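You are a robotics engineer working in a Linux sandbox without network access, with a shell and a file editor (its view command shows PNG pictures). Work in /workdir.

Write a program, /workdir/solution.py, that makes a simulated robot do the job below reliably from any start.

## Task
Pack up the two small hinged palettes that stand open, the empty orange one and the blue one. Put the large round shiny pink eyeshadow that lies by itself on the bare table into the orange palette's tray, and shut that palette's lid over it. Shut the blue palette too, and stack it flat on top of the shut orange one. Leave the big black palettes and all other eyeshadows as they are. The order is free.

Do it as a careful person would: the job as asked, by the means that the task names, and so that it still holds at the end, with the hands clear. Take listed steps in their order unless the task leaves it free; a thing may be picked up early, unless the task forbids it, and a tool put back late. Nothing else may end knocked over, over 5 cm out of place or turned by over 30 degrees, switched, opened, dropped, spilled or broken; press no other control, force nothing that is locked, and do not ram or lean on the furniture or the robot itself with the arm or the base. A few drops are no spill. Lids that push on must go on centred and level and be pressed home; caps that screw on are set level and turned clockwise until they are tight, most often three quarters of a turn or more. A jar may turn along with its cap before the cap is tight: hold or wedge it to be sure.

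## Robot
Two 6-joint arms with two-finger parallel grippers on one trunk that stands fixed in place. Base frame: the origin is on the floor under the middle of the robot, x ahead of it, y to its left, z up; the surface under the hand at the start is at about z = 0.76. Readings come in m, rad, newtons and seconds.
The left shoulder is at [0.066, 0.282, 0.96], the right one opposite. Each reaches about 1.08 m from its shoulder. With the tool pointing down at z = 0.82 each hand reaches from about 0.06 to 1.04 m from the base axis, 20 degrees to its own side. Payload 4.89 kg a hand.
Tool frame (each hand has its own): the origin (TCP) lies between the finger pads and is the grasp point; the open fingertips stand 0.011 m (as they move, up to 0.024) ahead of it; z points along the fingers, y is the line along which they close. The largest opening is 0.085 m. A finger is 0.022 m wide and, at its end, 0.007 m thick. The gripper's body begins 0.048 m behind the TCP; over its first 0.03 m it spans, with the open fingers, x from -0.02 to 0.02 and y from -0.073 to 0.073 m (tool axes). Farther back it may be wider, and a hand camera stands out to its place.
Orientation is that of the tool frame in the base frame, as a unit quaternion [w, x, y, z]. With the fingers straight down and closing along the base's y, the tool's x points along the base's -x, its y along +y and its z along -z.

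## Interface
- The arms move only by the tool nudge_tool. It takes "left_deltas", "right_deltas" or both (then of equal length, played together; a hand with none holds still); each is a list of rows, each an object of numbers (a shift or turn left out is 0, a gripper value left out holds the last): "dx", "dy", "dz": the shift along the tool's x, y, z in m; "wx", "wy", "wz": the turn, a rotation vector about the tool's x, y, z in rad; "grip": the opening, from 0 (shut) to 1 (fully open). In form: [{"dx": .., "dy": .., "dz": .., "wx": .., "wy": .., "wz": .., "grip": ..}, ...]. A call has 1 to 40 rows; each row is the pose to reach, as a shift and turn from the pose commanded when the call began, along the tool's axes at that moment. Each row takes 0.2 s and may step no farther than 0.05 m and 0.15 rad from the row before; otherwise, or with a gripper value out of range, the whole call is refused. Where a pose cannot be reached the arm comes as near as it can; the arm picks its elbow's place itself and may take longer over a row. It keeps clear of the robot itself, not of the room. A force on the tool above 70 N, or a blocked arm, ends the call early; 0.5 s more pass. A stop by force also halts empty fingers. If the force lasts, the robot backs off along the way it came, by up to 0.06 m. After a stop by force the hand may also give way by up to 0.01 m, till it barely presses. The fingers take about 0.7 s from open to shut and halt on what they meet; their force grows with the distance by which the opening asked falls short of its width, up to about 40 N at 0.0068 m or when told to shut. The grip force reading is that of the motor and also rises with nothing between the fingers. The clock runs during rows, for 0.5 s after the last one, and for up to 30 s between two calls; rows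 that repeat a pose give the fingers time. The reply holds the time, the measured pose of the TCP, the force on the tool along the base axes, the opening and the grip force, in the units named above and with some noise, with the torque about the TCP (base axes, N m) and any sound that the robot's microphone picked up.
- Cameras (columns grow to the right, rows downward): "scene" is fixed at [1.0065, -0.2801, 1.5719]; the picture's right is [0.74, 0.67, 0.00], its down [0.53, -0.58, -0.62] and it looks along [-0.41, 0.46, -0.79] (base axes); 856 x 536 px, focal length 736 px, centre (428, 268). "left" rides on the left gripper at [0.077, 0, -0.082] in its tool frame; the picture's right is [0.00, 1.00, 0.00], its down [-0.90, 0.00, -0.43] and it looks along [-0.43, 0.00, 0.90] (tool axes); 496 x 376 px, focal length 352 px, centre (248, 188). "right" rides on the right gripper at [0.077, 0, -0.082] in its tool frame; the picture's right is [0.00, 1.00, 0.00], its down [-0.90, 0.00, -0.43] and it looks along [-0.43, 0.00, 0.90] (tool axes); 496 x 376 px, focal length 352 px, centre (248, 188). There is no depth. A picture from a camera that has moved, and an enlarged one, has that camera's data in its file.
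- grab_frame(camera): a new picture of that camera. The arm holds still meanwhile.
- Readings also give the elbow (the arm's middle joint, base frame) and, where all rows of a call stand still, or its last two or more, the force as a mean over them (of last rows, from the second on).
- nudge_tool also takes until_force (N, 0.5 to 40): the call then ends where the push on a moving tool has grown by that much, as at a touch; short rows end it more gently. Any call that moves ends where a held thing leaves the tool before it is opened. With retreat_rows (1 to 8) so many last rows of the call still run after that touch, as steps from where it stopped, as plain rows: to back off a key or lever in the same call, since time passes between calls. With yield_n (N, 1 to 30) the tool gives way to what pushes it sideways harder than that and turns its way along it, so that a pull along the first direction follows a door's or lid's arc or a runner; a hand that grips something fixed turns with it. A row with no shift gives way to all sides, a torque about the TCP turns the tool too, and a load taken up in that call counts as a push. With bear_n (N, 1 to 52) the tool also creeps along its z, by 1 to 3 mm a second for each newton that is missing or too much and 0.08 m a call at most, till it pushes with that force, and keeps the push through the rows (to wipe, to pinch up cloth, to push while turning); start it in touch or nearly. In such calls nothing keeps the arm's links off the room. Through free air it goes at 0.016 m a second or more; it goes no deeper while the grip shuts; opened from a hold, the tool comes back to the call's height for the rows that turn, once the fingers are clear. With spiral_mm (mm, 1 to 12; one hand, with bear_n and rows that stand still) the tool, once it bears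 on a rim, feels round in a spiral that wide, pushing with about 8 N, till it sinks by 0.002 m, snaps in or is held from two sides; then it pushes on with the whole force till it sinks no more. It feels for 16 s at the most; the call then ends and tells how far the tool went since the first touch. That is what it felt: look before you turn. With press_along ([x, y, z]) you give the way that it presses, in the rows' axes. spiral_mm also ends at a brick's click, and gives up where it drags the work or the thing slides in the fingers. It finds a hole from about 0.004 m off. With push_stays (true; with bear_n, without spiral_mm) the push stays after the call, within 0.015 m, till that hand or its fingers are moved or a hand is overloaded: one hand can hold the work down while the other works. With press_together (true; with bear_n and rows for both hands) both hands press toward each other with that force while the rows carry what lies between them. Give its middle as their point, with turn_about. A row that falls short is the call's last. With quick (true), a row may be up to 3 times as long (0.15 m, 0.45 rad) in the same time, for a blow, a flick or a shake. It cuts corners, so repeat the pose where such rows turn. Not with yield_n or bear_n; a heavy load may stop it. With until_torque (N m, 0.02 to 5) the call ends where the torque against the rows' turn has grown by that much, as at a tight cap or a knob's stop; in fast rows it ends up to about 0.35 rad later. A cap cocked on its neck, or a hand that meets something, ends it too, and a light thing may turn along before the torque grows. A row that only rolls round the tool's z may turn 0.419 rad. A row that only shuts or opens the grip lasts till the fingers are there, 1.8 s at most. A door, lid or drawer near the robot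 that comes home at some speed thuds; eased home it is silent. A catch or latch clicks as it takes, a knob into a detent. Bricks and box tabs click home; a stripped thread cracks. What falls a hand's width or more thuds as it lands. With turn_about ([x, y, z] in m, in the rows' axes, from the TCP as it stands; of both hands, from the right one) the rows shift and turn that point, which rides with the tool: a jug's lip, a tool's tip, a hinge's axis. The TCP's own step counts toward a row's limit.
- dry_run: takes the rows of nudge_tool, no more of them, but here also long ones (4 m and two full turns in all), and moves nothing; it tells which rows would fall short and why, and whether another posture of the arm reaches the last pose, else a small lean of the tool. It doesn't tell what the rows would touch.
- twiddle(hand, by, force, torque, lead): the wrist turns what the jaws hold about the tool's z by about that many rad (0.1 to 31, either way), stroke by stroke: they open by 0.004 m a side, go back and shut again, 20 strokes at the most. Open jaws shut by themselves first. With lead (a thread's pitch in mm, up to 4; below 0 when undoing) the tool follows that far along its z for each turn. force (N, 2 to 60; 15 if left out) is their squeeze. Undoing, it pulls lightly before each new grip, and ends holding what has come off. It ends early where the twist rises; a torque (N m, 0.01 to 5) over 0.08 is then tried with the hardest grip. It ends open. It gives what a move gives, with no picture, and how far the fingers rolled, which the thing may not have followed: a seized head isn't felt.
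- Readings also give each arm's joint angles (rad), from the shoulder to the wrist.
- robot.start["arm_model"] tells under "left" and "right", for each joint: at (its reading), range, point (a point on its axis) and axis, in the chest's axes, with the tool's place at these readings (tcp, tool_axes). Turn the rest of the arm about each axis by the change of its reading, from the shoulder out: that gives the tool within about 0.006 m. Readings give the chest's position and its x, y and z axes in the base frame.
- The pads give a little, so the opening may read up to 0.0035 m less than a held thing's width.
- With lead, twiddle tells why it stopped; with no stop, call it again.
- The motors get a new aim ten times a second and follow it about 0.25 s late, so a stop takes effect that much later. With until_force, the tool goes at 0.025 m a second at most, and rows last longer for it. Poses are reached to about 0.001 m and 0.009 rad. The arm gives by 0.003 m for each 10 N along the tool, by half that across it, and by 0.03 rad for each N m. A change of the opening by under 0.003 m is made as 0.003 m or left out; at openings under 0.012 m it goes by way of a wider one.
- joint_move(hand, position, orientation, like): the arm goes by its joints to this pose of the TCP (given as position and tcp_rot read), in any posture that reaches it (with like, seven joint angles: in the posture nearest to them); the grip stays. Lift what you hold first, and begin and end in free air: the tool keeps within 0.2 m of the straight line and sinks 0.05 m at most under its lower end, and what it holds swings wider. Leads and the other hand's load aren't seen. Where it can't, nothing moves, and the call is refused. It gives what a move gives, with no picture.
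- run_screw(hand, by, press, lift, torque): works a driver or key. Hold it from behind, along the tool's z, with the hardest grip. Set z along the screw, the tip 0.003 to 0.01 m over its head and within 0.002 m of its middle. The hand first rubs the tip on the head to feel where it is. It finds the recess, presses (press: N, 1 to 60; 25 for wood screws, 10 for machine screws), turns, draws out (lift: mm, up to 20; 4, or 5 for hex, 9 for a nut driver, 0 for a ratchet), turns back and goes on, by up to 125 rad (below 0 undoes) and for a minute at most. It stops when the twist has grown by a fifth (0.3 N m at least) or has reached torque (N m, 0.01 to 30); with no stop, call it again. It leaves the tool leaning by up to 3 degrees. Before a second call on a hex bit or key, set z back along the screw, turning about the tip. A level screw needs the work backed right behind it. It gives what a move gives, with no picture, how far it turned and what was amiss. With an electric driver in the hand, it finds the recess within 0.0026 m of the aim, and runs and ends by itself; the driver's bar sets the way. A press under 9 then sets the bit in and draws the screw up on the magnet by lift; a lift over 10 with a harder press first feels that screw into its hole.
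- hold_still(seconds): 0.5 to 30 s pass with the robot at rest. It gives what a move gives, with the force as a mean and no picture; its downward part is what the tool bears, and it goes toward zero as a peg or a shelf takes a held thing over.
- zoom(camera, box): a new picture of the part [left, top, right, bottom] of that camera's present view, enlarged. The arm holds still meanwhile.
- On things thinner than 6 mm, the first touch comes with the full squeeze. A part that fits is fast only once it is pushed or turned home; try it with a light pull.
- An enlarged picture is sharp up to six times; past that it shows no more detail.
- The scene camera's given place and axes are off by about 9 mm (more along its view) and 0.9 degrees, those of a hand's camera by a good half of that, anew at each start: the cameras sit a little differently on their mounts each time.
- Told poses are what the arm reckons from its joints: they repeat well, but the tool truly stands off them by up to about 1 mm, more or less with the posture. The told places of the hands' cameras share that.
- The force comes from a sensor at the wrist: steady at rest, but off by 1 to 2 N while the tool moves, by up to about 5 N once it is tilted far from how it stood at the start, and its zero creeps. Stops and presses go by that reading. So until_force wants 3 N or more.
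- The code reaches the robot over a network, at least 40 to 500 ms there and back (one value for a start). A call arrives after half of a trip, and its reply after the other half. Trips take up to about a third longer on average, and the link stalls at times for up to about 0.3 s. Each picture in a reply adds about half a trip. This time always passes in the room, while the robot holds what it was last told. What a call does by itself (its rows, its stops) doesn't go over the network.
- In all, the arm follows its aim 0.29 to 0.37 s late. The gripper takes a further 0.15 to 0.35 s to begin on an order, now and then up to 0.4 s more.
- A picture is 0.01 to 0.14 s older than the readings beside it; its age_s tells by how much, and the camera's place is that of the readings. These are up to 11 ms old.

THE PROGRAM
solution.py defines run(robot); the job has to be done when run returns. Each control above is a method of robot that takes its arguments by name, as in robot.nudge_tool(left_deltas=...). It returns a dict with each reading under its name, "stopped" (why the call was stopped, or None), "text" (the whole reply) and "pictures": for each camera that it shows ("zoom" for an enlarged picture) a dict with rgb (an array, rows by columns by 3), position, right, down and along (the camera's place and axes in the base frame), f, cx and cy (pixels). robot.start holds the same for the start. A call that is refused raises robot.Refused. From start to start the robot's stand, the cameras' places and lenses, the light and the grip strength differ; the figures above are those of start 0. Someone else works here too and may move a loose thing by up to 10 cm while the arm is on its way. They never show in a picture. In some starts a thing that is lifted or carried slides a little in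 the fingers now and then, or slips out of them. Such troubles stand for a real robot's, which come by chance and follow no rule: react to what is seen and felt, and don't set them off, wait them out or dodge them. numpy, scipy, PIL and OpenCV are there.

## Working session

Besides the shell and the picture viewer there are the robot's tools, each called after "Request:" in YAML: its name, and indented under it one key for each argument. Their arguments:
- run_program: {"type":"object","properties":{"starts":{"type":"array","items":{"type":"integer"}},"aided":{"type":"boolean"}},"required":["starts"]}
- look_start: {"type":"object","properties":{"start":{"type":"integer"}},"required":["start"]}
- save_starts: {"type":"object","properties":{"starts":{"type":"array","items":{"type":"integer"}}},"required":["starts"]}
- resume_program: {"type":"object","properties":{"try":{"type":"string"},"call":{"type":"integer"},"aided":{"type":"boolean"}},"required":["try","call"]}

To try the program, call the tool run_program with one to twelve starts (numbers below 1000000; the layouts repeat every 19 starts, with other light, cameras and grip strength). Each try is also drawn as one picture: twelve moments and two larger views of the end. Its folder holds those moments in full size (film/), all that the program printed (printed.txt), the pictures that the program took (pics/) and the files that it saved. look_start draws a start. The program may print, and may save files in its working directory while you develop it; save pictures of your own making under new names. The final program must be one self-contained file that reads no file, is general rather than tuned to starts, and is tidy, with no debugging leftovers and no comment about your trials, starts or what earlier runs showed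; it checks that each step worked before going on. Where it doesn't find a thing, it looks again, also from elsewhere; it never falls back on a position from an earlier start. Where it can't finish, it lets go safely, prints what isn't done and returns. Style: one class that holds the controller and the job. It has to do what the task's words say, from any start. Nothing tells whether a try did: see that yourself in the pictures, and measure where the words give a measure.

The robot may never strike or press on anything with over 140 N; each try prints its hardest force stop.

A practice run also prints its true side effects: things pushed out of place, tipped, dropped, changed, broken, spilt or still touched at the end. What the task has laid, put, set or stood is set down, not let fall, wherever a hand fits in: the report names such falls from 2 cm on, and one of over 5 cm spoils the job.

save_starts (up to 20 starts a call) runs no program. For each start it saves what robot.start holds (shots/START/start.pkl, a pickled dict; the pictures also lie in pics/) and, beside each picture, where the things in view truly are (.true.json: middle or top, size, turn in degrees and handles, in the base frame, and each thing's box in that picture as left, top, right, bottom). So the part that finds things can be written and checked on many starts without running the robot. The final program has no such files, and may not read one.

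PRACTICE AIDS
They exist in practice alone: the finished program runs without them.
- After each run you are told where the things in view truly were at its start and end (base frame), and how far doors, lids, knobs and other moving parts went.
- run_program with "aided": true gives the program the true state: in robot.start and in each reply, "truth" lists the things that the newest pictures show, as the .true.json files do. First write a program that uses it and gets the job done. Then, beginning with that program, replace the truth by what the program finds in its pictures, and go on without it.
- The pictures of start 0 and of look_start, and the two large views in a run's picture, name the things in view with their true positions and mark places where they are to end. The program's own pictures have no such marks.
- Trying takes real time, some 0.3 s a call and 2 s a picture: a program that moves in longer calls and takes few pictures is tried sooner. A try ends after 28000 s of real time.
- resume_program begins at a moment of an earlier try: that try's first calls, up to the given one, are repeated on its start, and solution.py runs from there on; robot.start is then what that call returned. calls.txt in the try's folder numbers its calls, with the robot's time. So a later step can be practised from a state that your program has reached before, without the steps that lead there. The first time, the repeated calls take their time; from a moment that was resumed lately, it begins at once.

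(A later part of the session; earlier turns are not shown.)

Request:
run_program:
  starts: [2,3,4,5,7,8,9,10,11,12]
  aided: true

```text
start 2: the program ran to its end; ended at 106 s after 74 calls; force stops 0; side effects: none; picture: runs/009_start2/film.png
truly, at the start (base frame, m): round salmon metallic eyeshadow middle [0.608, -0.17, 0.762], turned -135.0 degrees; nine-pan palette top [0.7, -0.035, 0.764], turned -45.0 degrees; nine-pan palette lid middle [0.745, 0.01, 0.827], turned to 88.0 degrees (shut 0.0, open 180.0); ocean palette lid middle [0.897, 0.162, 0.809], turned to 100.1 degrees (shut 0.0, open 150.0); ocean palette middle [0.863, 0.127, 0.765], turned -135.0 degrees; nine-pan palette middle [0.7, -0.035, 0.765], turned -135.0 degrees; release button of the pan lifter middle [0.682, -0.329, 0.88], slid to -0.0 (shut 0.0, open 0.01); magnetic pan lifter middle [0.682, -0.329, 0.822], turned -135.0 degrees; lifter stand middle [0.682, -0.329, 0.782], turned -135.0 degrees; shader brush middle [0.582, -0.443, 0.784], turned -45.0 degrees; swatch tile middle [0.64, -0.399, 0.763], turned -135.0 degrees; blending brush middle [0.564, -0.462, 0.784], turned -45.0 degrees; brush rest middle [0.573, -0.452, 0.773], turned -135.0 degrees; face cloth middle [0.425, -0.321, 0.763], its own corners [[0.428, -0.173, 0.763], [0.279, -0.313, 0.763], [0.42, -0.462, 0.763], [0.568, -0.322, 0.764]], 100% lying open; alcohol mister middle [0.806, -0.502, 0.817], turned -135.0 degrees; round olive shimmer eyeshadow middle [0.85, -0.146, 0.766], turned -135.0 degrees
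truly, at the end (base frame, m): nine-pan palette top [0.7, -0.035, 0.764], turned -45.0 degrees; nine-pan palette lid middle [0.7, -0.035, 0.773], turned to -0.0 degrees (shut 0.0, open 180.0); ocean palette lid middle [0.7, -0.035, 0.787], turned to -0.0 degrees (shut 0.0, open 150.0); ocean palette middle [0.7, -0.035, 0.779], turned -135.0 degrees; nine-pan palette middle [0.7, -0.035, 0.765], turned -135.0 degrees; nine-pan palette spine middle [0.739, 0.004, 0.768], turned to 90.0 degrees (shut 0.0, open 90.0); round olive shimmer eyeshadow middle [0.85, -0.146, 0.766], turned -135.0 degrees; round olive satin eyeshadow middle [0.87, -0.13, 0.766], turned -135.0 degrees; square fern green matte eyeshadow middle [0.886, -0.108, 0.766], turned -135.0 degrees; round jade satin eyeshadow middle [0.912, -0.096, 0.766], turned -135.0 degrees; round leaf green satin eyeshadow middle [0.906, -0.127, 0.766], turned -135.0 degrees; round mustard satin eyeshadow middle [0.923, -0.072, 0.766], turned -135.0 degrees; round chartreuse shimmer eyeshadow middle [0.942, -0.053, 0.766], turned -135.0 degrees; round jade satin eyeshadow middle [0.931, -0.115, 0.766], turned -135.0 degrees; release button of the pan lifter middle [0.682, -0.329, 0.88], slid to -0.0 (shut 0.0, open 0.01); magnetic pan lifter middle [0.682, -0.329, 0.822], turned -135.0 degrees
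truly, parts that move: nine-pan palette lid turns from 0 (shut) to 180 (open) degrees: 88 at the start, -0 to 88.3 on the way, -0 at the end; ocean palette lid turns from 0 (shut) to 150 (open) degrees: 100.1 at the start, -0 to 100.1 on the way, -0 at the end; release button of the pan lifter slides from 0 (shut) to 10 (open) mm: -0 at the start, -0 to -0 on the way, -0 at the end; nine-pan palette spine turns from 0 (shut) to 90 (open) degrees: 46 at the start, 45.8 to 90 on the way, 90 at the end; crocodile grain palette lid turns from 0 (shut) to 180 (open) degrees: 180 at the start, 180 to 180 on the way, 180 at the end; patchwork palette spine turns from 0 (shut) to 90 (open) degrees: 0.6 at the start, 0.6 to 0.6 on the way, 0.6 at the end

start 3: the program ran to its end; ended at 123 s after 74 calls; force stops 0; side effects: none; picture: runs/009_start3/film.png
truly, at the start (base frame, m): round salmon metallic eyeshadow middle [0.643, -0.134, 0.762], turned -135.0 degrees; nine-pan palette top [0.735, 0.0, 0.764], turned -45.0 degrees; nine-pan palette lid middle [0.78, 0.045, 0.827], turned to 88.0 degrees (shut 0.0, open 180.0); ocean palette lid middle [0.933, 0.197, 0.809], turned to 100.1 degrees (shut 0.0, open 150.0); ocean palette middle [0.898, 0.163, 0.765], turned -135.0 degrees; nine-pan palette middle [0.735, 0.0, 0.765], turned -135.0 degrees; release button of the pan lifter middle [0.718, -0.293, 0.88], slid to -0.0 (shut 0.0, open 0.01); face cloth middle [0.46, -0.286, 0.763], its own corners [[0.463, -0.137, 0.763], [0.315, -0.277, 0.763], [0.455, -0.427, 0.763], [0.603, -0.287, 0.764]], 100% lying open; magnetic pan lifter middle [0.718, -0.293, 0.822], turned -135.0 degrees; lifter stand middle [0.718, -0.293, 0.782], turned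 -135.0 degrees; shader brush middle [0.618, -0.408, 0.784], turned -45.0 degrees; swatch tile middle [0.675, -0.364, 0.763], turned -135.0 degrees; brush rest middle [0.608, -0.417, 0.773], turned -135.0 degrees; blending brush middle [0.6, -0.426, 0.784], turned -45.0 degrees; nine-pan palette spine middle [0.777, 0.042, 0.766], turned to 46.0 degrees (shut 0.0, open 90.0); round olive shimmer eyeshadow middle [0.885, -0.111, 0.766], turned -135.0 degrees
truly, at the end (base frame, m): nine-pan palette top [0.735, 0.0, 0.764], turned -45.0 degrees; nine-pan palette lid middle [0.735, 0.0, 0.773], turned to -0.0 degrees (shut 0.0, open 180.0); ocean palette lid middle [0.735, 0.0, 0.787], turned to -0.0 degrees (shut 0.0, open 150.0); ocean palette middle [0.735, 0.0, 0.779], turned -135.0 degrees; nine-pan palette middle [0.735, 0.0, 0.765], turned -135.0 degrees; nine-pan palette spine middle [0.774, 0.039, 0.768], turned to 90.0 degrees (shut 0.0, open 90.0); round olive shimmer eyeshadow middle [0.885, -0.111, 0.766], turned -135.0 degrees; round olive satin eyeshadow middle [0.906, -0.094, 0.766], turned -135.0 degrees; square fern green matte eyeshadow middle [0.922, -0.073, 0.766], turned -135.0 degrees; round jade satin eyeshadow middle [0.947, -0.061, 0.766], turned -135.0 degrees; round leaf green satin eyeshadow middle [0.941, -0.092, 0.766], turned -135.0 degrees; round mustard satin eyeshadow middle [0.958, -0.036, 0.766], turned -135.0 degrees; round chartreuse shimmer eyeshadow middle [0.977, -0.018, 0.766], turned -135.0 degrees; round jade satin eyeshadow middle [0.966, -0.08, 0.766], turned -135.0 degrees; release button of the pan lifter middle [0.718, -0.293, 0.88], slid to -0.0 (shut 0.0, open 0.01); magnetic pan lifter middle [0.718, -0.293, 0.822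], turned -135.0 degrees
truly, parts that move: nine-pan palette lid turns from 0 (shut) to 180 (open) degrees: 88 at the start, -0 to 88.3 on the way, -0 at the end; ocean palette lid turns from 0 (shut) to 150 (open) degrees: 100.1 at the start, -0 to 100.1 on the way, -0 at the end; release button of the pan lifter slides from 0 (shut) to 10 (open) mm: -0 at the start, -0 to -0 on the way, -0 at the end; nine-pan palette spine turns from 0 (shut) to 90 (open) degrees: 46 at the start, 45.9 to 90 on the way, 90 at the end; crocodile grain palette lid turns from 0 (shut) to 180 (open) degrees: 180 at the start, 180 to 180 on the way, 180 at the end; patchwork palette spine turns from 0 (shut) to 90 (open) degrees: 0.6 at the start, 0.6 to 0.6 on the way, 0.6 at the end; crocodile grain palette spine turns from 0 (shut) to 90 (open) degrees: -0 at the start, -0 to -0 on the way, -0 at the end

start 4: the program ran to its end; ended at 116 s after 89 calls; force stops 0; side effects: none; picture: runs/009_start4/film.png
truly, at the start (base frame, m): round salmon metallic eyeshadow middle [0.573, -0.134, 0.762], turned -135.0 degrees; nine-pan palette top [0.665, 0.0, 0.764], turned -45.0 degrees; nine-pan palette lid middle [0.709, 0.045, 0.827], turned to 88.0 degrees (shut 0.0, open 180.0); ocean palette lid middle [0.862, 0.198, 0.809], turned to 100.1 degrees (shut 0.0, open 150.0); ocean palette middle [0.827, 0.163, 0.765], turned -135.0 degrees; nine-pan palette middle [0.665, 0.0, 0.765], turned -135.0 degrees; release button of the pan lifter middle [0.647, -0.293, 0.88], slid to -0.0 (shut 0.0, open 0.01); magnetic pan lifter middle [0.647, -0.293, 0.822], turned -135.0 degrees; lifter stand middle [0.647, -0.293, 0.782], turned -135.0 degrees;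 button of the alcohol mister middle [0.771, -0.467, 0.883], slid to -0.0 (shut 0.0, open 0.006); swatch tile middle [0.605, -0.364, 0.763], turned -135.0 degrees; shader brush middle [0.547, -0.408, 0.784], turned -45.0 degrees; blending brush middle [0.529, -0.426, 0.784], turned -45.0 degrees; brush rest middle [0.537, -0.417, 0.773], turned -135.0 degrees; alcohol mister middle [0.771, -0.467, 0.817], turned -135.0 degrees; face cloth middle [0.389, -0.286, 0.763], its own corners [[0.392, -0.137, 0.763], [0.244, -0.277, 0.763], [0.385, -0.427, 0.763], [0.532, -0.287, 0.764]], 100% lying open
truly, at the end (base frame, m): nine-pan palette top [0.665, 0.0, 0.764], turned -45.0 degrees; nine-pan palette lid middle [0.665, 0.0, 0.773], turned to -0.0 degrees (shut 0.0, open 180.0); ocean palette lid middle [0.665, -0.001, 0.787], turned to -0.0 degrees (shut 0.0, open 150.0); ocean palette middle [0.665, -0.001, 0.779], turned -135.0 degrees; nine-pan palette middle [0.665, 0.0, 0.765], turned -135.0 degrees; nine-pan palette spine middle [0.704, 0.039, 0.768], turned to 90.0 degrees (shut 0.0, open 90.0); round olive shimmer eyeshadow middle [0.814, -0.111, 0.766], turned -135.0 degrees; round olive satin eyeshadow middle [0.835, -0.094, 0.766], turned -135.0 degrees; square fern green matte eyeshadow middle [0.851, -0.073, 0.766], turned -135.0 degrees; round khaki glitter eyeshadow middle [0.832, -0.13, 0.766], turned -135.0 degrees; round jade satin eyeshadow middle [0.877, -0.061, 0.766], turned -135.0 degrees; square moss matte eyeshadow middle [0.857, -0.115, 0.766], turned -126.0 degrees; round leaf green satin eyeshadow middle [0.87, -0.091, 0.766], turned -135.0 degrees; round mustard satin eyeshadow middle [0.887, -0.036, 0.766], turned -135.0 degrees; round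 olive metallic eyeshadow middle [0.851, -0.149, 0.766], turned -135.0 degrees; round jade satin eyeshadow middle [0.895, -0.08, 0.766], turned -135.0 degrees
truly, parts that move: nine-pan palette lid turns from 0 (shut) to 180 (open) degrees: 88 at the start, -0 to 88.2 on the way, -0 at the end; ocean palette lid turns from 0 (shut) to 150 (open) degrees: 100.1 at the start, -0 to 100.1 on the way, -0 at the end; release button of the pan lifter slides from 0 (shut) to 10 (open) mm: -0 at the start, -0 to -0 on the way, -0 at the end; button of the alcohol mister slides from 0 (shut) to 6 (open) mm: -0 at the start, -0 to -0 on the way, -0 at the end; nine-pan palette spine turns from 0 (shut) to 90 (open) degrees: 46 at the start, 45.9 to 90 on the way, 90 at the end
bcarry stopped in row 11 (left hand): the held thing left the tool; the commanded pose is now the measured one 0.068
blue lost {'name': 'ocean palette', 'centre': [0.755, 0.091, 0.765], 'size': [0.08, 0.15, 0.01], 'yaw': -135.0, 'tilt': 0, 'foot_top_z': [0.76, 0.77]}

start 5: the program ran to its end; ended at 120 s after 89 calls; force stops 0; side effects: none; picture: runs/009_start5/film.png
truly, at the start (base frame, m): round salmon metallic eyeshadow middle [0.608, -0.17, 0.762], turned -135.0 degrees; nine-pan palette top [0.7, -0.035, 0.764], turned -45.0 degrees; nine-pan palette lid middle [0.745, 0.009, 0.827], turned to 88.0 degrees (shut 0.0, open 180.0); ocean palette lid middle [0.897, 0.162, 0.809], turned to 100.1 degrees (shut 0.0, open 150.0); ocean palette middle [0.863, 0.127, 0.765], turned -135.0 degrees; nine-pan palette middle [0.7, -0.035, 0.765], turned -135.0 degrees; release button of the pan lifter middle [0.682, -0.329, 0.88], slid to -0.0 (shut 0.0, open 0.01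); magnetic pan lifter middle [0.682, -0.329, 0.822], turned -135.0 degrees; lifter stand middle [0.682, -0.329, 0.782], turned -135.0 degrees; face cloth middle [0.424, -0.321, 0.763], its own corners [[0.427, -0.173, 0.763], [0.279, -0.313, 0.763], [0.42, -0.462, 0.763], [0.568, -0.323, 0.764]], 100% lying open; swatch tile middle [0.64, -0.4, 0.763], turned -135.0 degrees; nine-pan palette spine middle [0.742, 0.006, 0.766], turned to 46.0 degrees (shut 0.0, open 90.0); shader brush middle [0.582, -0.444, 0.784], turned -45.0 degrees; brush rest middle [0.573, -0.453, 0.773], turned -135.0 degrees; round olive shimmer eyeshadow middle [0.85, -0.147, 0.766], turned -135.0 degrees; blending brush middle [0.564, -0.462, 0.784], turned -45.0 degrees
truly, at the end (base frame, m): nine-pan palette top [0.7, -0.035, 0.764], turned -45.0 degrees; nine-pan palette lid middle [0.7, -0.035, 0.773], turned to -0.0 degrees (shut 0.0, open 180.0); ocean palette lid middle [0.699, -0.035, 0.787], turned to -0.0 degrees (shut 0.0, open 150.0); ocean palette middle [0.699, -0.035, 0.779], turned -135.0 degrees; nine-pan palette middle [0.7, -0.035, 0.765], turned -135.0 degrees; nine-pan palette spine middle [0.739, 0.004, 0.768], turned to 90.0 degrees (shut 0.0, open 90.0); round olive shimmer eyeshadow middle [0.85, -0.147, 0.766], turned -135.0 degrees; round olive satin eyeshadow middle [0.87, -0.13, 0.766], turned -135.0 degrees; square fern green matte eyeshadow middle [0.886, -0.108, 0.766], turned -135.0 degrees; round khaki glitter eyeshadow middle [0.868, -0.166, 0.766], turned -135.0 degrees; round jade satin eyeshadow middle [0.912, -0.096, 0.766], turned -135.0 degrees; square moss matte eyeshadow middle [0.892, -0.151, 0.766], turned -126.0 degrees; round leaf green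 satin eyeshadow middle [0.906, -0.127, 0.766], turned -135.0 degrees; round mustard satin eyeshadow middle [0.923, -0.072, 0.766], turned -135.0 degrees; round olive metallic eyeshadow middle [0.887, -0.184, 0.766], turned -135.0 degrees; round chartreuse shimmer eyeshadow middle [0.942, -0.053, 0.766], turned -135.0 degrees
truly, parts that move: nine-pan palette lid turns from 0 (shut) to 180 (open) degrees: 88 at the start, -0 to 88.2 on the way, -0 at the end; ocean palette lid turns from 0 (shut) to 150 (open) degrees: 100.1 at the start, -0 to 100.1 on the way, -0 at the end; release button of the pan lifter slides from 0 (shut) to 10 (open) mm: -0 at the start, -0 to -0 on the way, -0 at the end; nine-pan palette spine turns from 0 (shut) to 90 (open) degrees: 46 at the start, 45.9 to 90 on the way, 90 at the end
bcarry stopped in row 6 (left hand): the held thing left the tool; the commanded pose is now the measured one 0.068
blue lost {'name': 'ocean palette', 'centre': [0.842, 0.107, 0.765], 'size': [0.08, 0.15, 0.01], 'yaw': -135.0, 'tilt': 0, 'foot_top_z': [0.76, 0.77]}

start 7: the program ran to its end; ended at 135 s after 74 calls; force stops 0; side effects: none; picture: runs/009_start7/film.png
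truly, at the start (base frame, m): round salmon metallic eyeshadow middle [0.573, -0.134, 0.762], turned -135.0 degrees; nine-pan palette top [0.665, 0.0, 0.764], turned -45.0 degrees; nine-pan palette lid middle [0.709, 0.045, 0.827], turned to 88.0 degrees (shut 0.0, open 180.0); ocean palette lid middle [0.862, 0.198, 0.809], turned to 100.1 degrees (shut 0.0, open 150.0); ocean palette middle [0.827, 0.163, 0.765], turned -135.0 degrees; nine-pan palette middle [0.665, 0.0, 0.765], turned -135.0 degrees; release button of the pan lifter middle [0.647, -0.293, 0.88], slid to -0.0 (shut 0.0, open 0.01); magnetic pan lifter middle [0.647, -0.293, 0.822], turned -135.0 degrees; lifter stand middle [0.647, -0.293, 0.782], turned -135.0 degrees; round olive shimmer eyeshadow middle [0.814, -0.111, 0.766], turned -135.0 degrees; swatch tile middle [0.605, -0.364, 0.763], turned -135.0 degrees; round khaki glitter eyeshadow middle [0.832, -0.13, 0.766], turned -135.0 degrees; round olive metallic eyeshadow middle [0.851, -0.149, 0.766], turned -135.0 degrees; round olive satin eyeshadow middle [0.835, -0.094, 0.766], turned -135.0 degrees; square moss matte eyeshadow middle [0.857, -0.115, 0.766], turned -126.0 degrees; round olive glitter eyeshadow middle [0.871, -0.168, 0.766], turned -135.0 degrees
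truly, at the end (base frame, m): nine-pan palette top [0.665, 0.0, 0.764], turned -45.0 degrees; nine-pan palette lid middle [0.665, 0.0, 0.773], turned to -0.0 degrees (shut 0.0, open 180.0); ocean palette lid middle [0.666, -0.001, 0.787], turned to -0.0 degrees (shut 0.0, open 150.0); ocean palette middle [0.666, -0.001, 0.779], turned -135.0 degrees; nine-pan palette middle [0.665, 0.0, 0.765], turned -135.0 degrees; nine-pan palette spine middle [0.704, 0.039, 0.768], turned to 90.0 degrees (shut 0.0, open 90.0); round olive shimmer eyeshadow middle [0.814, -0.111, 0.766], turned -135.0 degrees; round olive satin eyeshadow middle [0.835, -0.094, 0.766], turned -135.0 degrees; square fern green matte eyeshadow middle [0.851, -0.073, 0.766], turned -135.0 degrees; round jade satin eyeshadow middle [0.877, -0.061, 0.766], turned -135.0 degrees; round mustard satin eyeshadow middle [0.887, -0.036, 0.766], turned -135.0 degrees; release button of the pan lifter middle [0.647, -0.293, 0.88], slid to -0.0 (shut 0.0, open 0.01); magnetic pan lifter middle [0.647, -0.293, 0.822], turned -135.0 degrees; lifter stand middle [0.647, -0.293, 0.782], turned -135.0 degrees; round cocoa shimmer eyeshadow middle [0.89, -0.187, 0.766], turned -135.0 degrees; square light lime satin eyeshadow middle [0.925, -0.148, 0.766], turned -141.0 degrees
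truly, parts that move: nine-pan palette lid turns from 0 (shut) to 180 (open) degrees: 88 at the start, -0 to 88.3 on the way, -0 at the end; ocean palette lid turns from 0 (shut) to 150 (open) degrees: 100.1 at the start, -0 to 100.1 on the way, -0 at the end; release button of the pan lifter slides from 0 (shut) to 10 (open) mm: -0 at the start, -0 to -0 on the way, -0 at the end; nine-pan palette spine turns from 0 (shut) to 90 (open) degrees: 46 at the start, 45.9 to 90 on the way, 90 at the end

start 8: the program ran to its end; ended at 123 s after 85 calls; force stops 0; side effects: none; picture: runs/009_start8/film.png
truly, at the start (base frame, m): round salmon metallic eyeshadow middle [0.608, -0.17, 0.762], turned -135.0 degrees; nine-pan palette top [0.7, -0.035, 0.764], turned -45.0 degrees; nine-pan palette lid middle [0.745, 0.009, 0.827], turned to 88.0 degrees (shut 0.0, open 180.0); ocean palette lid middle [0.897, 0.162, 0.809], turned to 100.1 degrees (shut 0.0, open 150.0); ocean palette middle [0.863, 0.127, 0.765], turned -135.0 degrees; nine-pan palette middle [0.7, -0.035, 0.765], turned -135.0 degrees; release button of the pan lifter middle [0.682, -0.329, 0.88], slid to -0.0 (shut 0.0, open 0.01); magnetic pan lifter middle [0.682, -0.329, 0.822], turned -135.0 degrees; face cloth middle [0.424, -0.321, 0.763], its own corners [[0.427, -0.173, 0.763], [0.279, -0.313, 0.763], [0.42, -0.462, 0.763], [0.568, -0.323, 0.764]], 100% lying open; lifter stand middle [0.682, -0.329, 0.782], turned -135.0 degrees; shader brush middle [0.582, -0.444, 0.784], turned -45.0 degrees; swatch tile middle [0.64, -0.4, 0.763], turned -135.0 degrees; blending brush middle [0.564, -0.462, 0.784], turned -45.0 degrees; brush rest middle [0.573, -0.453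, 0.773], turned -135.0 degrees
truly, at the end (base frame, m): nine-pan palette top [0.7, -0.035, 0.764], turned -45.0 degrees; nine-pan palette lid middle [0.7, -0.035, 0.773], turned to -0.0 degrees (shut 0.0, open 180.0); ocean palette lid middle [0.699, -0.034, 0.787], turned to -0.0 degrees (shut 0.0, open 150.0); ocean palette middle [0.699, -0.034, 0.779], turned -135.0 degrees; nine-pan palette middle [0.7, -0.035, 0.765], turned -135.0 degrees; nine-pan palette spine middle [0.739, 0.004, 0.768], turned to 90.0 degrees (shut 0.0, open 90.0); round olive shimmer eyeshadow middle [0.85, -0.147, 0.766], turned -135.0 degrees; round olive satin eyeshadow middle [0.87, -0.13, 0.766], turned -135.0 degrees; square fern green matte eyeshadow middle [0.886, -0.108, 0.766], turned -135.0 degrees; round khaki glitter eyeshadow middle [0.868, -0.166, 0.766], turned -135.0 degrees; round jade satin eyeshadow middle [0.912, -0.096, 0.766], turned -135.0 degrees; square moss matte eyeshadow middle [0.892, -0.151, 0.766], turned -126.0 degrees; round leaf green satin eyeshadow middle [0.906, -0.127, 0.766], turned -135.0 degrees; round mustard satin eyeshadow middle [0.923, -0.072, 0.766], turned -135.0 degrees; round olive metallic eyeshadow middle [0.887, -0.184, 0.766], turned -135.0 degrees; round chartreuse shimmer eyeshadow middle [0.942, -0.053, 0.766], turned -135.0 degrees
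truly, parts that move: nine-pan palette lid turns from 0 (shut) to 180 (open) degrees: 88 at the start, -0 to 88.2 on the way, -0 at the end; ocean palette lid turns from 0 (shut) to 150 (open) degrees: 100.1 at the start, -0 to 100.1 on the way, -0 at the end; release button of the pan lifter slides from 0 (shut) to 10 (open) mm: -0 at the start, -0 to -0 on the way, -0 at the end; nine-pan palette spine turns from 0 (shut) to 90 (open) degrees: 46 at the start, 45.9 to 90 on the way, 90 at the end
moved round salmon metallic eyeshadow pannear [ 0.608 -0.17   0.762] [ 0.606 -0.233  0.762] -137.0 0
moved round salmon metallic eyeshadow pangrip [ 0.606 -0.233  0.762] [ 0.603 -0.25   0.762] -136.0 0
pan lost {'name': 'round salmon metallic eyeshadow', 'centre': [0.603, -0.25, 0.762], 'size': [0.026, 0.026, 0.004], 'yaw': -136.0, 'tilt': 0, 'foot_top_z': [0.76, 0.763]}

start 9: the program ran to its end; ended at 102 s after 74 calls; force stops 0; side effects: none; picture: runs/009_start9/film.png
truly, at the start (base frame, m): round salmon metallic eyeshadow middle [0.573, -0.134, 0.762], turned -135.0 degrees; nine-pan palette top [0.665, 0.0, 0.764], turned -45.0 degrees; nine-pan palette lid middle [0.709, 0.045, 0.827], turned to 88.0 degrees (shut 0.0, open 180.0); ocean palette lid middle [0.862, 0.197, 0.809], turned to 100.1 degrees (shut 0.0, open 150.0); ocean palette middle [0.827, 0.163, 0.765], turned -135.0 degrees; nine-pan palette middle [0.665, 0.0, 0.765], turned -135.0 degrees; release button of the pan lifter middle [0.647, -0.293, 0.88], slid to -0.0 (shut 0.0, open 0.01); magnetic pan lifter middle [0.647, -0.293, 0.822], turned -135.0 degrees; lifter stand middle [0.647, -0.293, 0.782], turned -135.0 degrees; swatch tile middle [0.605,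 -0.364, 0.763], turned -135.0 degrees; shader brush middle [0.547, -0.408, 0.784], turned -45.0 degrees; face cloth middle [0.389, -0.286, 0.763], its own corners [[0.392, -0.137, 0.763], [0.244, -0.277, 0.763], [0.384, -0.427, 0.763], [0.532, -0.287, 0.764]], 100% lying open; blending brush middle [0.529, -0.426, 0.784], turned -45.0 degrees; brush rest middle [0.537, -0.417, 0.773], turned -135.0 degrees; button of the alcohol mister middle [0.771, -0.467, 0.883], slid to -0.0 (shut 0.0, open 0.006); nine-pan palette spine middle [0.706, 0.042, 0.766], turned to 46.0 degrees (shut 0.0, open 90.0)
truly, at the end (base frame, m): nine-pan palette top [0.665, 0.0, 0.764], turned -45.0 degrees; nine-pan palette lid middle [0.665, 0.0, 0.773], turned to -0.0 degrees (shut 0.0, open 180.0); ocean palette lid middle [0.667, -0.001, 0.787], turned to -0.0 degrees (shut 0.0, open 150.0); ocean palette middle [0.667, -0.001, 0.779], turned -135.0 degrees; nine-pan palette middle [0.665, 0.0, 0.765], turned -135.0 degrees; nine-pan palette spine middle [0.704, 0.039, 0.768], turned to 90.0 degrees (shut 0.0, open 90.0); round olive shimmer eyeshadow middle [0.814, -0.111, 0.766], turned -135.0 degrees; round olive satin eyeshadow middle [0.835, -0.094, 0.766], turned -135.0 degrees; square fern green matte eyeshadow middle [0.851, -0.073, 0.766], turned -135.0 degrees; round khaki glitter eyeshadow middle [0.832, -0.13, 0.766], turned -135.0 degrees; round jade satin eyeshadow middle [0.877, -0.061, 0.766], turned -135.0 degrees; round leaf green satin eyeshadow middle [0.87, -0.092, 0.766], turned -135.0 degrees; round mustard satin eyeshadow middle [0.887, -0.036, 0.766], turned -135.0 degrees; round chartreuse shimmer eyeshadow middle [0.906, -0.018, 0.766], turned -135.0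 degrees; round jade satin eyeshadow middle [0.895, -0.08, 0.766], turned -135.0 degrees; release button of the pan lifter middle [0.647, -0.293, 0.88], slid to -0.0 (shut 0.0, open 0.01)
truly, parts that move: nine-pan palette lid turns from 0 (shut) to 180 (open) degrees: 88 at the start, -0 to 88.2 on the way, -0 at the end; ocean palette lid turns from 0 (shut) to 150 (open) degrees: 100.1 at the start, -0 to 100.1 on the way, -0 at the end; release button of the pan lifter slides from 0 (shut) to 10 (open) mm: -0 at the start, -0 to -0 on the way, -0 at the end; button of the alcohol mister slides from 0 (shut) to 6 (open) mm: -0 at the start, -0 to -0 on the way, -0 at the end; nine-pan palette spine turns from 0 (shut) to 90 (open) degrees: 46 at the start, 45.9 to 90 on the way, 90 at the end

start 10: the program ran to its end; ended at 98 s after 74 calls; force stops 0; side effects: none; picture: runs/009_start10/film.png
truly, at the start (base frame, m): round salmon metallic eyeshadow middle [0.608, -0.17, 0.762], turned -135.0 degrees; nine-pan palette top [0.7, -0.035, 0.764], turned -45.0 degrees; nine-pan palette lid middle [0.745, 0.009, 0.827], turned to 88.0 degrees (shut 0.0, open 180.0); ocean palette lid middle [0.897, 0.162, 0.809], turned to 100.1 degrees (shut 0.0, open 150.0); ocean palette middle [0.863, 0.127, 0.765], turned -135.0 degrees; nine-pan palette middle [0.7, -0.035, 0.765], turned -135.0 degrees; release button of the pan lifter middle [0.682, -0.329, 0.88], slid to -0.0 (shut 0.0, open 0.01); magnetic pan lifter middle [0.682, -0.329, 0.822], turned -135.0 degrees; lifter stand middle [0.682, -0.329, 0.782], turned -135.0 degrees; button of the alcohol mister middle [0.806, -0.502, 0.883], slid to -0.0 (shut 0.0, open 0.006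); swatch tile middle [0.64, -0.4, 0.763], turned -135.0 degrees; shader brush middle [0.582, -0.444, 0.784], turned -45.0 degrees; alcohol mister middle [0.806, -0.502, 0.817], turned -135.0 degrees; blending brush middle [0.564, -0.462, 0.784], turned -45.0 degrees; brush rest middle [0.573, -0.453, 0.773], turned -135.0 degrees; round olive shimmer eyeshadow middle [0.85, -0.147, 0.766], turned -135.0 degrees
truly, at the end (base frame, m): nine-pan palette top [0.7, -0.035, 0.764], turned -45.0 degrees; nine-pan palette lid middle [0.7, -0.035, 0.773], turned to -0.0 degrees (shut 0.0, open 180.0); ocean palette lid middle [0.7, -0.035, 0.787], turned to -0.0 degrees (shut 0.0, open 150.0); ocean palette middle [0.7, -0.035, 0.779], turned -135.0 degrees; nine-pan palette middle [0.7, -0.035, 0.765], turned -135.0 degrees; nine-pan palette spine middle [0.739, 0.004, 0.768], turned to 90.0 degrees (shut 0.0, open 90.0); round olive shimmer eyeshadow middle [0.85, -0.147, 0.766], turned -135.0 degrees; round olive satin eyeshadow middle [0.87, -0.13, 0.766], turned -135.0 degrees; square fern green matte eyeshadow middle [0.886, -0.108, 0.766], turned -135.0 degrees; round khaki glitter eyeshadow middle [0.868, -0.166, 0.766], turned -135.0 degrees; round jade satin eyeshadow middle [0.912, -0.096, 0.766], turned -135.0 degrees; square moss matte eyeshadow middle [0.892, -0.151, 0.766], turned -126.0 degrees; round leaf green satin eyeshadow middle [0.906, -0.127, 0.766], turned -135.0 degrees; round mustard satin eyeshadow middle [0.923, -0.072, 0.766], turned -135.0 degrees; round olive metallic eyeshadow middle [0.887, -0.184, 0.766], turned -135.0 degrees; round jade satin eyeshadow middle [0.931, -0.115, 0.766], turned -135.0 degrees
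truly, parts that move: nine-pan palette lid turns from 0 (shut) to 180 (open) degrees: 88 at the start, -0 to 88.2 on the way, -0 at the end; ocean palette lid turns from 0 (shut) to 150 (open) degrees: 100.1 at the start, -0 to 100.1 on the way, -0 at the end; release button of the pan lifter slides from 0 (shut) to 10 (open) mm: -0 at the start, -0 to -0 on the way, -0 at the end; button of the alcohol mister slides from 0 (shut) to 6 (open) mm: -0 at the start, -0 to -0 on the way, -0 at the end; nine-pan palette spine turns from 0 (shut) to 90 (open) degrees: 46 at the start, 45.9 to 90 on the way, 90 at the end; crocodile grain palette lid turns from 0 (shut) to 180 (open) degrees: 180 at the start, 180 to 180 on the way, 180 at the end

start 11: the program ran to its end; ended at 112 s after 85 calls; force stops 0; side effects: none; picture: runs/009_start11/film.png
truly, at the start (base frame, m): round salmon metallic eyeshadow middle [0.573, -0.134, 0.762], turned -135.0 degrees; nine-pan palette top [0.665, 0.0, 0.764], turned -45.0 degrees; nine-pan palette lid middle [0.709, 0.045, 0.827], turned to 88.0 degrees (shut 0.0, open 180.0); ocean palette lid middle [0.862, 0.197, 0.809], turned to 100.1 degrees (shut 0.0, open 150.0); ocean palette middle [0.827, 0.163, 0.765], turned -135.0 degrees; nine-pan palette middle [0.665, 0.0, 0.765], turned -135.0 degrees; release button of the pan lifter middle [0.647, -0.293, 0.88], slid to -0.0 (shut 0.0, open 0.01); magnetic pan lifter middle [0.647, -0.293, 0.822], turned -135.0 degrees; lifter stand middle [0.647, -0.293, 0.782], turned -135.0 degrees; swatch tile middle [0.605, -0.364, 0.763], turned -135.0 degrees; shader brush middle [0.547, -0.408, 0.784], turned -45.0 degrees; blending brush middle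 [0.529, -0.426, 0.784], turned -45.0 degrees; button of the alcohol mister middle [0.771, -0.467, 0.883], slid to -0.0 (shut 0.0, open 0.006); brush rest middle [0.537, -0.417, 0.773], turned -135.0 degrees; face cloth middle [0.389, -0.286, 0.763], its own corners [[0.392, -0.137, 0.763], [0.244, -0.277, 0.763], [0.384, -0.427, 0.763], [0.532, -0.287, 0.764]], 100% lying open; alcohol mister middle [0.771, -0.467, 0.817], turned -135.0 degrees
truly, at the end (base frame, m): nine-pan palette top [0.665, 0.0, 0.764], turned -45.0 degrees; nine-pan palette lid middle [0.665, 0.0, 0.773], turned to -0.0 degrees (shut 0.0, open 180.0); ocean palette lid middle [0.665, 0.0, 0.787], turned to -0.0 degrees (shut 0.0, open 150.0); ocean palette middle [0.665, 0.0, 0.779], turned -135.0 degrees; nine-pan palette middle [0.665, 0.0, 0.765], turned -135.0 degrees; nine-pan palette spine middle [0.704, 0.039, 0.768], turned to 90.0 degrees (shut 0.0, open 90.0); round olive shimmer eyeshadow middle [0.814, -0.111, 0.766], turned -135.0 degrees; round olive satin eyeshadow middle [0.835, -0.094, 0.766], turned -135.0 degrees; square fern green matte eyeshadow middle [0.851, -0.073, 0.766], turned -135.0 degrees; round khaki glitter eyeshadow middle [0.832, -0.13, 0.766], turned -135.0 degrees; round jade satin eyeshadow middle [0.877, -0.061, 0.766], turned -135.0 degrees; square moss matte eyeshadow middle [0.856, -0.115, 0.766], turned -126.0 degrees; round leaf green satin eyeshadow middle [0.87, -0.092, 0.766], turned -135.0 degrees; round mustard satin eyeshadow middle [0.887, -0.036, 0.766], turned -135.0 degrees; round olive metallic eyeshadow middle [0.851, -0.149, 0.766], turned -135.0 degrees; round jade satin eyeshadow middle [0.895, -0.08, 0.766], turned -135.0 degrees
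truly, parts that move: nine-pan palette lid turns from 0 (shut) to 180 (open) degrees: 88 at the start, -0 to 88.3 on the way, -0 at the end; ocean palette lid turns from 0 (shut) to 150 (open) degrees: 100.1 at the start, -0 to 100.1 on the way, -0 at the end; release button of the pan lifter slides from 0 (shut) to 10 (open) mm: -0 at the start, -0 to -0 on the way, -0 at the end; button of the alcohol mister slides from 0 (shut) to 6 (open) mm: -0 at the start, -0 to -0 on the way, -0 at the end; nine-pan palette spine turns from 0 (shut) to 90 (open) degrees: 46 at the start, 45.9 to 90 on the way, 90 at the end; crocodile grain palette lid turns from 0 (shut) to 180 (open) degrees: 180 at the start, 180 to 180 on the way, 180 at the end
moved round salmon metallic eyeshadow pannear [ 0.573 -0.134  0.762] [ 0.591 -0.178  0.762] -132.0 0
moved round salmon metallic eyeshadow pangrip [ 0.591 -0.178  0.762] [ 0.597 -0.197  0.762] -133.0 0
pan lost {'name': 'round salmon metallic eyeshadow', 'centre': [0.596, -0.196, 0.762], 'size': [0.026, 0.026, 0.004], 'yaw': -133.0, 'tilt': 0, 'foot_top_z': [0.76, 0.763]}

start 12: the program ran to its end; ended at 116 s after 89 calls; force stops 0; side effects: none; picture: runs/009_start12/film.png
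truly, at the start (base frame, m): round salmon metallic eyeshadow middle [0.608, -0.17, 0.762], turned -135.0 degrees; nine-pan palette top [0.7, -0.035, 0.764], turned -45.0 degrees; nine-pan palette lid middle [0.745, 0.009, 0.827], turned to 88.0 degrees (shut 0.0, open 180.0); ocean palette lid middle [0.897, 0.162, 0.809], turned to 100.1 degrees (shut 0.0, open 150.0); ocean palette middle [0.863, 0.127, 0.765], turned -135.0 degrees; nine-pan palette middle [0.7, -0.035, 0.765], turned -135.0 degrees; release button of the pan lifter middle [0.682, -0.329, 0.88], slid to -0.0 (shut 0.0, open 0.01); magnetic pan lifter middle [0.682, -0.329, 0.822], turned -135.0 degrees; face cloth middle [0.424, -0.321, 0.763], its own corners [[0.427, -0.173, 0.763], [0.279, -0.313, 0.763], [0.42, -0.462, 0.763], [0.568, -0.323, 0.764]], 100% lying open; lifter stand middle [0.682, -0.329, 0.782], turned -135.0 degrees; shader brush middle [0.582, -0.444, 0.784], turned -45.0 degrees; swatch tile middle [0.64, -0.4, 0.763], turned -135.0 degrees; blending brush middle [0.564, -0.462, 0.784], turned -45.0 degrees; brush rest middle [0.573, -0.453, 0.773], turned -135.0 degrees; nine-pan palette spine middle [0.742, 0.006, 0.766], turned to 46.0 degrees (shut 0.0, open 90.0)
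truly, at the end (base frame, m): nine-pan palette top [0.7, -0.035, 0.764], turned -45.0 degrees; nine-pan palette lid middle [0.7, -0.035, 0.773], turned to -0.0 degrees (shut 0.0, open 180.0); ocean palette lid middle [0.701, -0.035, 0.787], turned to -0.0 degrees (shut 0.0, open 150.0); ocean palette middle [0.701, -0.035, 0.779], turned -135.0 degrees; nine-pan palette middle [0.7, -0.035, 0.765], turned -135.0 degrees; nine-pan palette spine middle [0.739, 0.004, 0.768], turned to 90.0 degrees (shut 0.0, open 90.0); round olive shimmer eyeshadow middle [0.85, -0.147, 0.766], turned -135.0 degrees; round olive satin eyeshadow middle [0.87, -0.13, 0.766], turned -135.0 degrees; square fern green matte eyeshadow middle [0.886, -0.108, 0.766], turned -135.0 degrees; round khaki glitter eyeshadow middle [0.868, -0.166, 0.766], turned -135.0 degrees; round jade satin eyeshadow middle [0.912, -0.096, 0.766], turned -135.0 degrees; square moss matte eyeshadow middle [0.892, -0.151, 0.766], turned -126.0 degrees; round leaf green satin eyeshadow middle [0.906, -0.127, 0.766], turned -135.0 degrees; round mustard satin eyeshadow middle [0.923, -0.072, 0.766], turned -135.0 degrees; round olive metallic eyeshadow middle [0.887, -0.184, 0.766], turned -135.0 degrees; round chartreuse shimmer eyeshadow middle [0.942, -0.053, 0.766], turned -135.0 degrees
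truly, parts that move: nine-pan palette lid turns from 0 (shut) to 180 (open) degrees: 88 at the start, -0 to 88.2 on the way, -0 at the end; ocean palette lid turns from 0 (shut) to 150 (open) degrees: 100.1 at the start, -0 to 100.1 on the way, -0 at the end; release button of the pan lifter slides from 0 (shut) to 10 (open) mm: -0 at the start, -0 to -0 on the way, -0 at the end; nine-pan palette spine turns from 0 (shut) to 90 (open) degrees: 46 at the start, 45.9 to 90 on the way, 90 at the end
bcarry stopped in row 1 (left hand): the held thing left the tool; the commanded pose is now the measured one 0.0678
blue lost {'name': 'ocean palette', 'centre': [0.863, 0.127, 0.765], 'size': [0.08, 0.15, 0.01], 'yaw': -135.0, 'tilt': 0, 'foot_top_z': [0.76, 0.77]}
```

```bash
cd /workdir; cat > tmp/rect.py <<'EOF'
import pickle,numpy as np,cv2
from PIL import Image
def rect(pic,c,z,half=0.1,res=0.0005):
    u=np.array([1,1,0])/2**.5; v=np.array([-1,1,0])/2**.5
    g=np.arange(-half,half,res); U,V=np.meshgrid(g,-g)
    P=np.array([c[0],c[1],z])+U[...,None]*u+V[...,None]*v-pic['position']
    d=P@pic['along']; x=P@pic['right']/d*pic['f']+pic['cx']-.5; y=P@pic['down']/d*pic['f']+pic['cy']-.5
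    return cv2.remap(pic['rgb'],x.astype('f4'),y.astype('f4'),cv2.INTER_CUBIC)
L=pickle.load(open('runs/009_start9/log.pkl','rb'))
out=[]
for tag,n,z in (('orange','nine-pan palette',0.771),('shut nine-pan palette','nine-pan palette',0.774),('blue','ocean palette',0.77),('shut ocean palette','ocean palette',0.775)):
    e=[e for e in L if e['tag']==tag][0 if 'shut' not in tag else 1]
    out.append(rect(e['pic'],e['truth'][n]['centre'],z))
top=np.hstack(out)
ov=[]
for s in (3,4,7,10,11,12,2,5):
    L=pickle.load(open(f'runs/009_start{s}/log.pkl','rb'))
    ov.append(cv2.resize([e for e in L if e['tag']==('over' if len(ov)<4 else 'shut nine-pan palette')][0]['pic']['rgb'],(400,303),interpolation=cv2.INTER_AREA))
Image.fromarray(np.vstack([top,np.hstack(ov[:4]),np.hstack(ov[4:])])).save('tmp/m.png')
EOF
python3 tmp/rect.py
```

```text
(no output)
```

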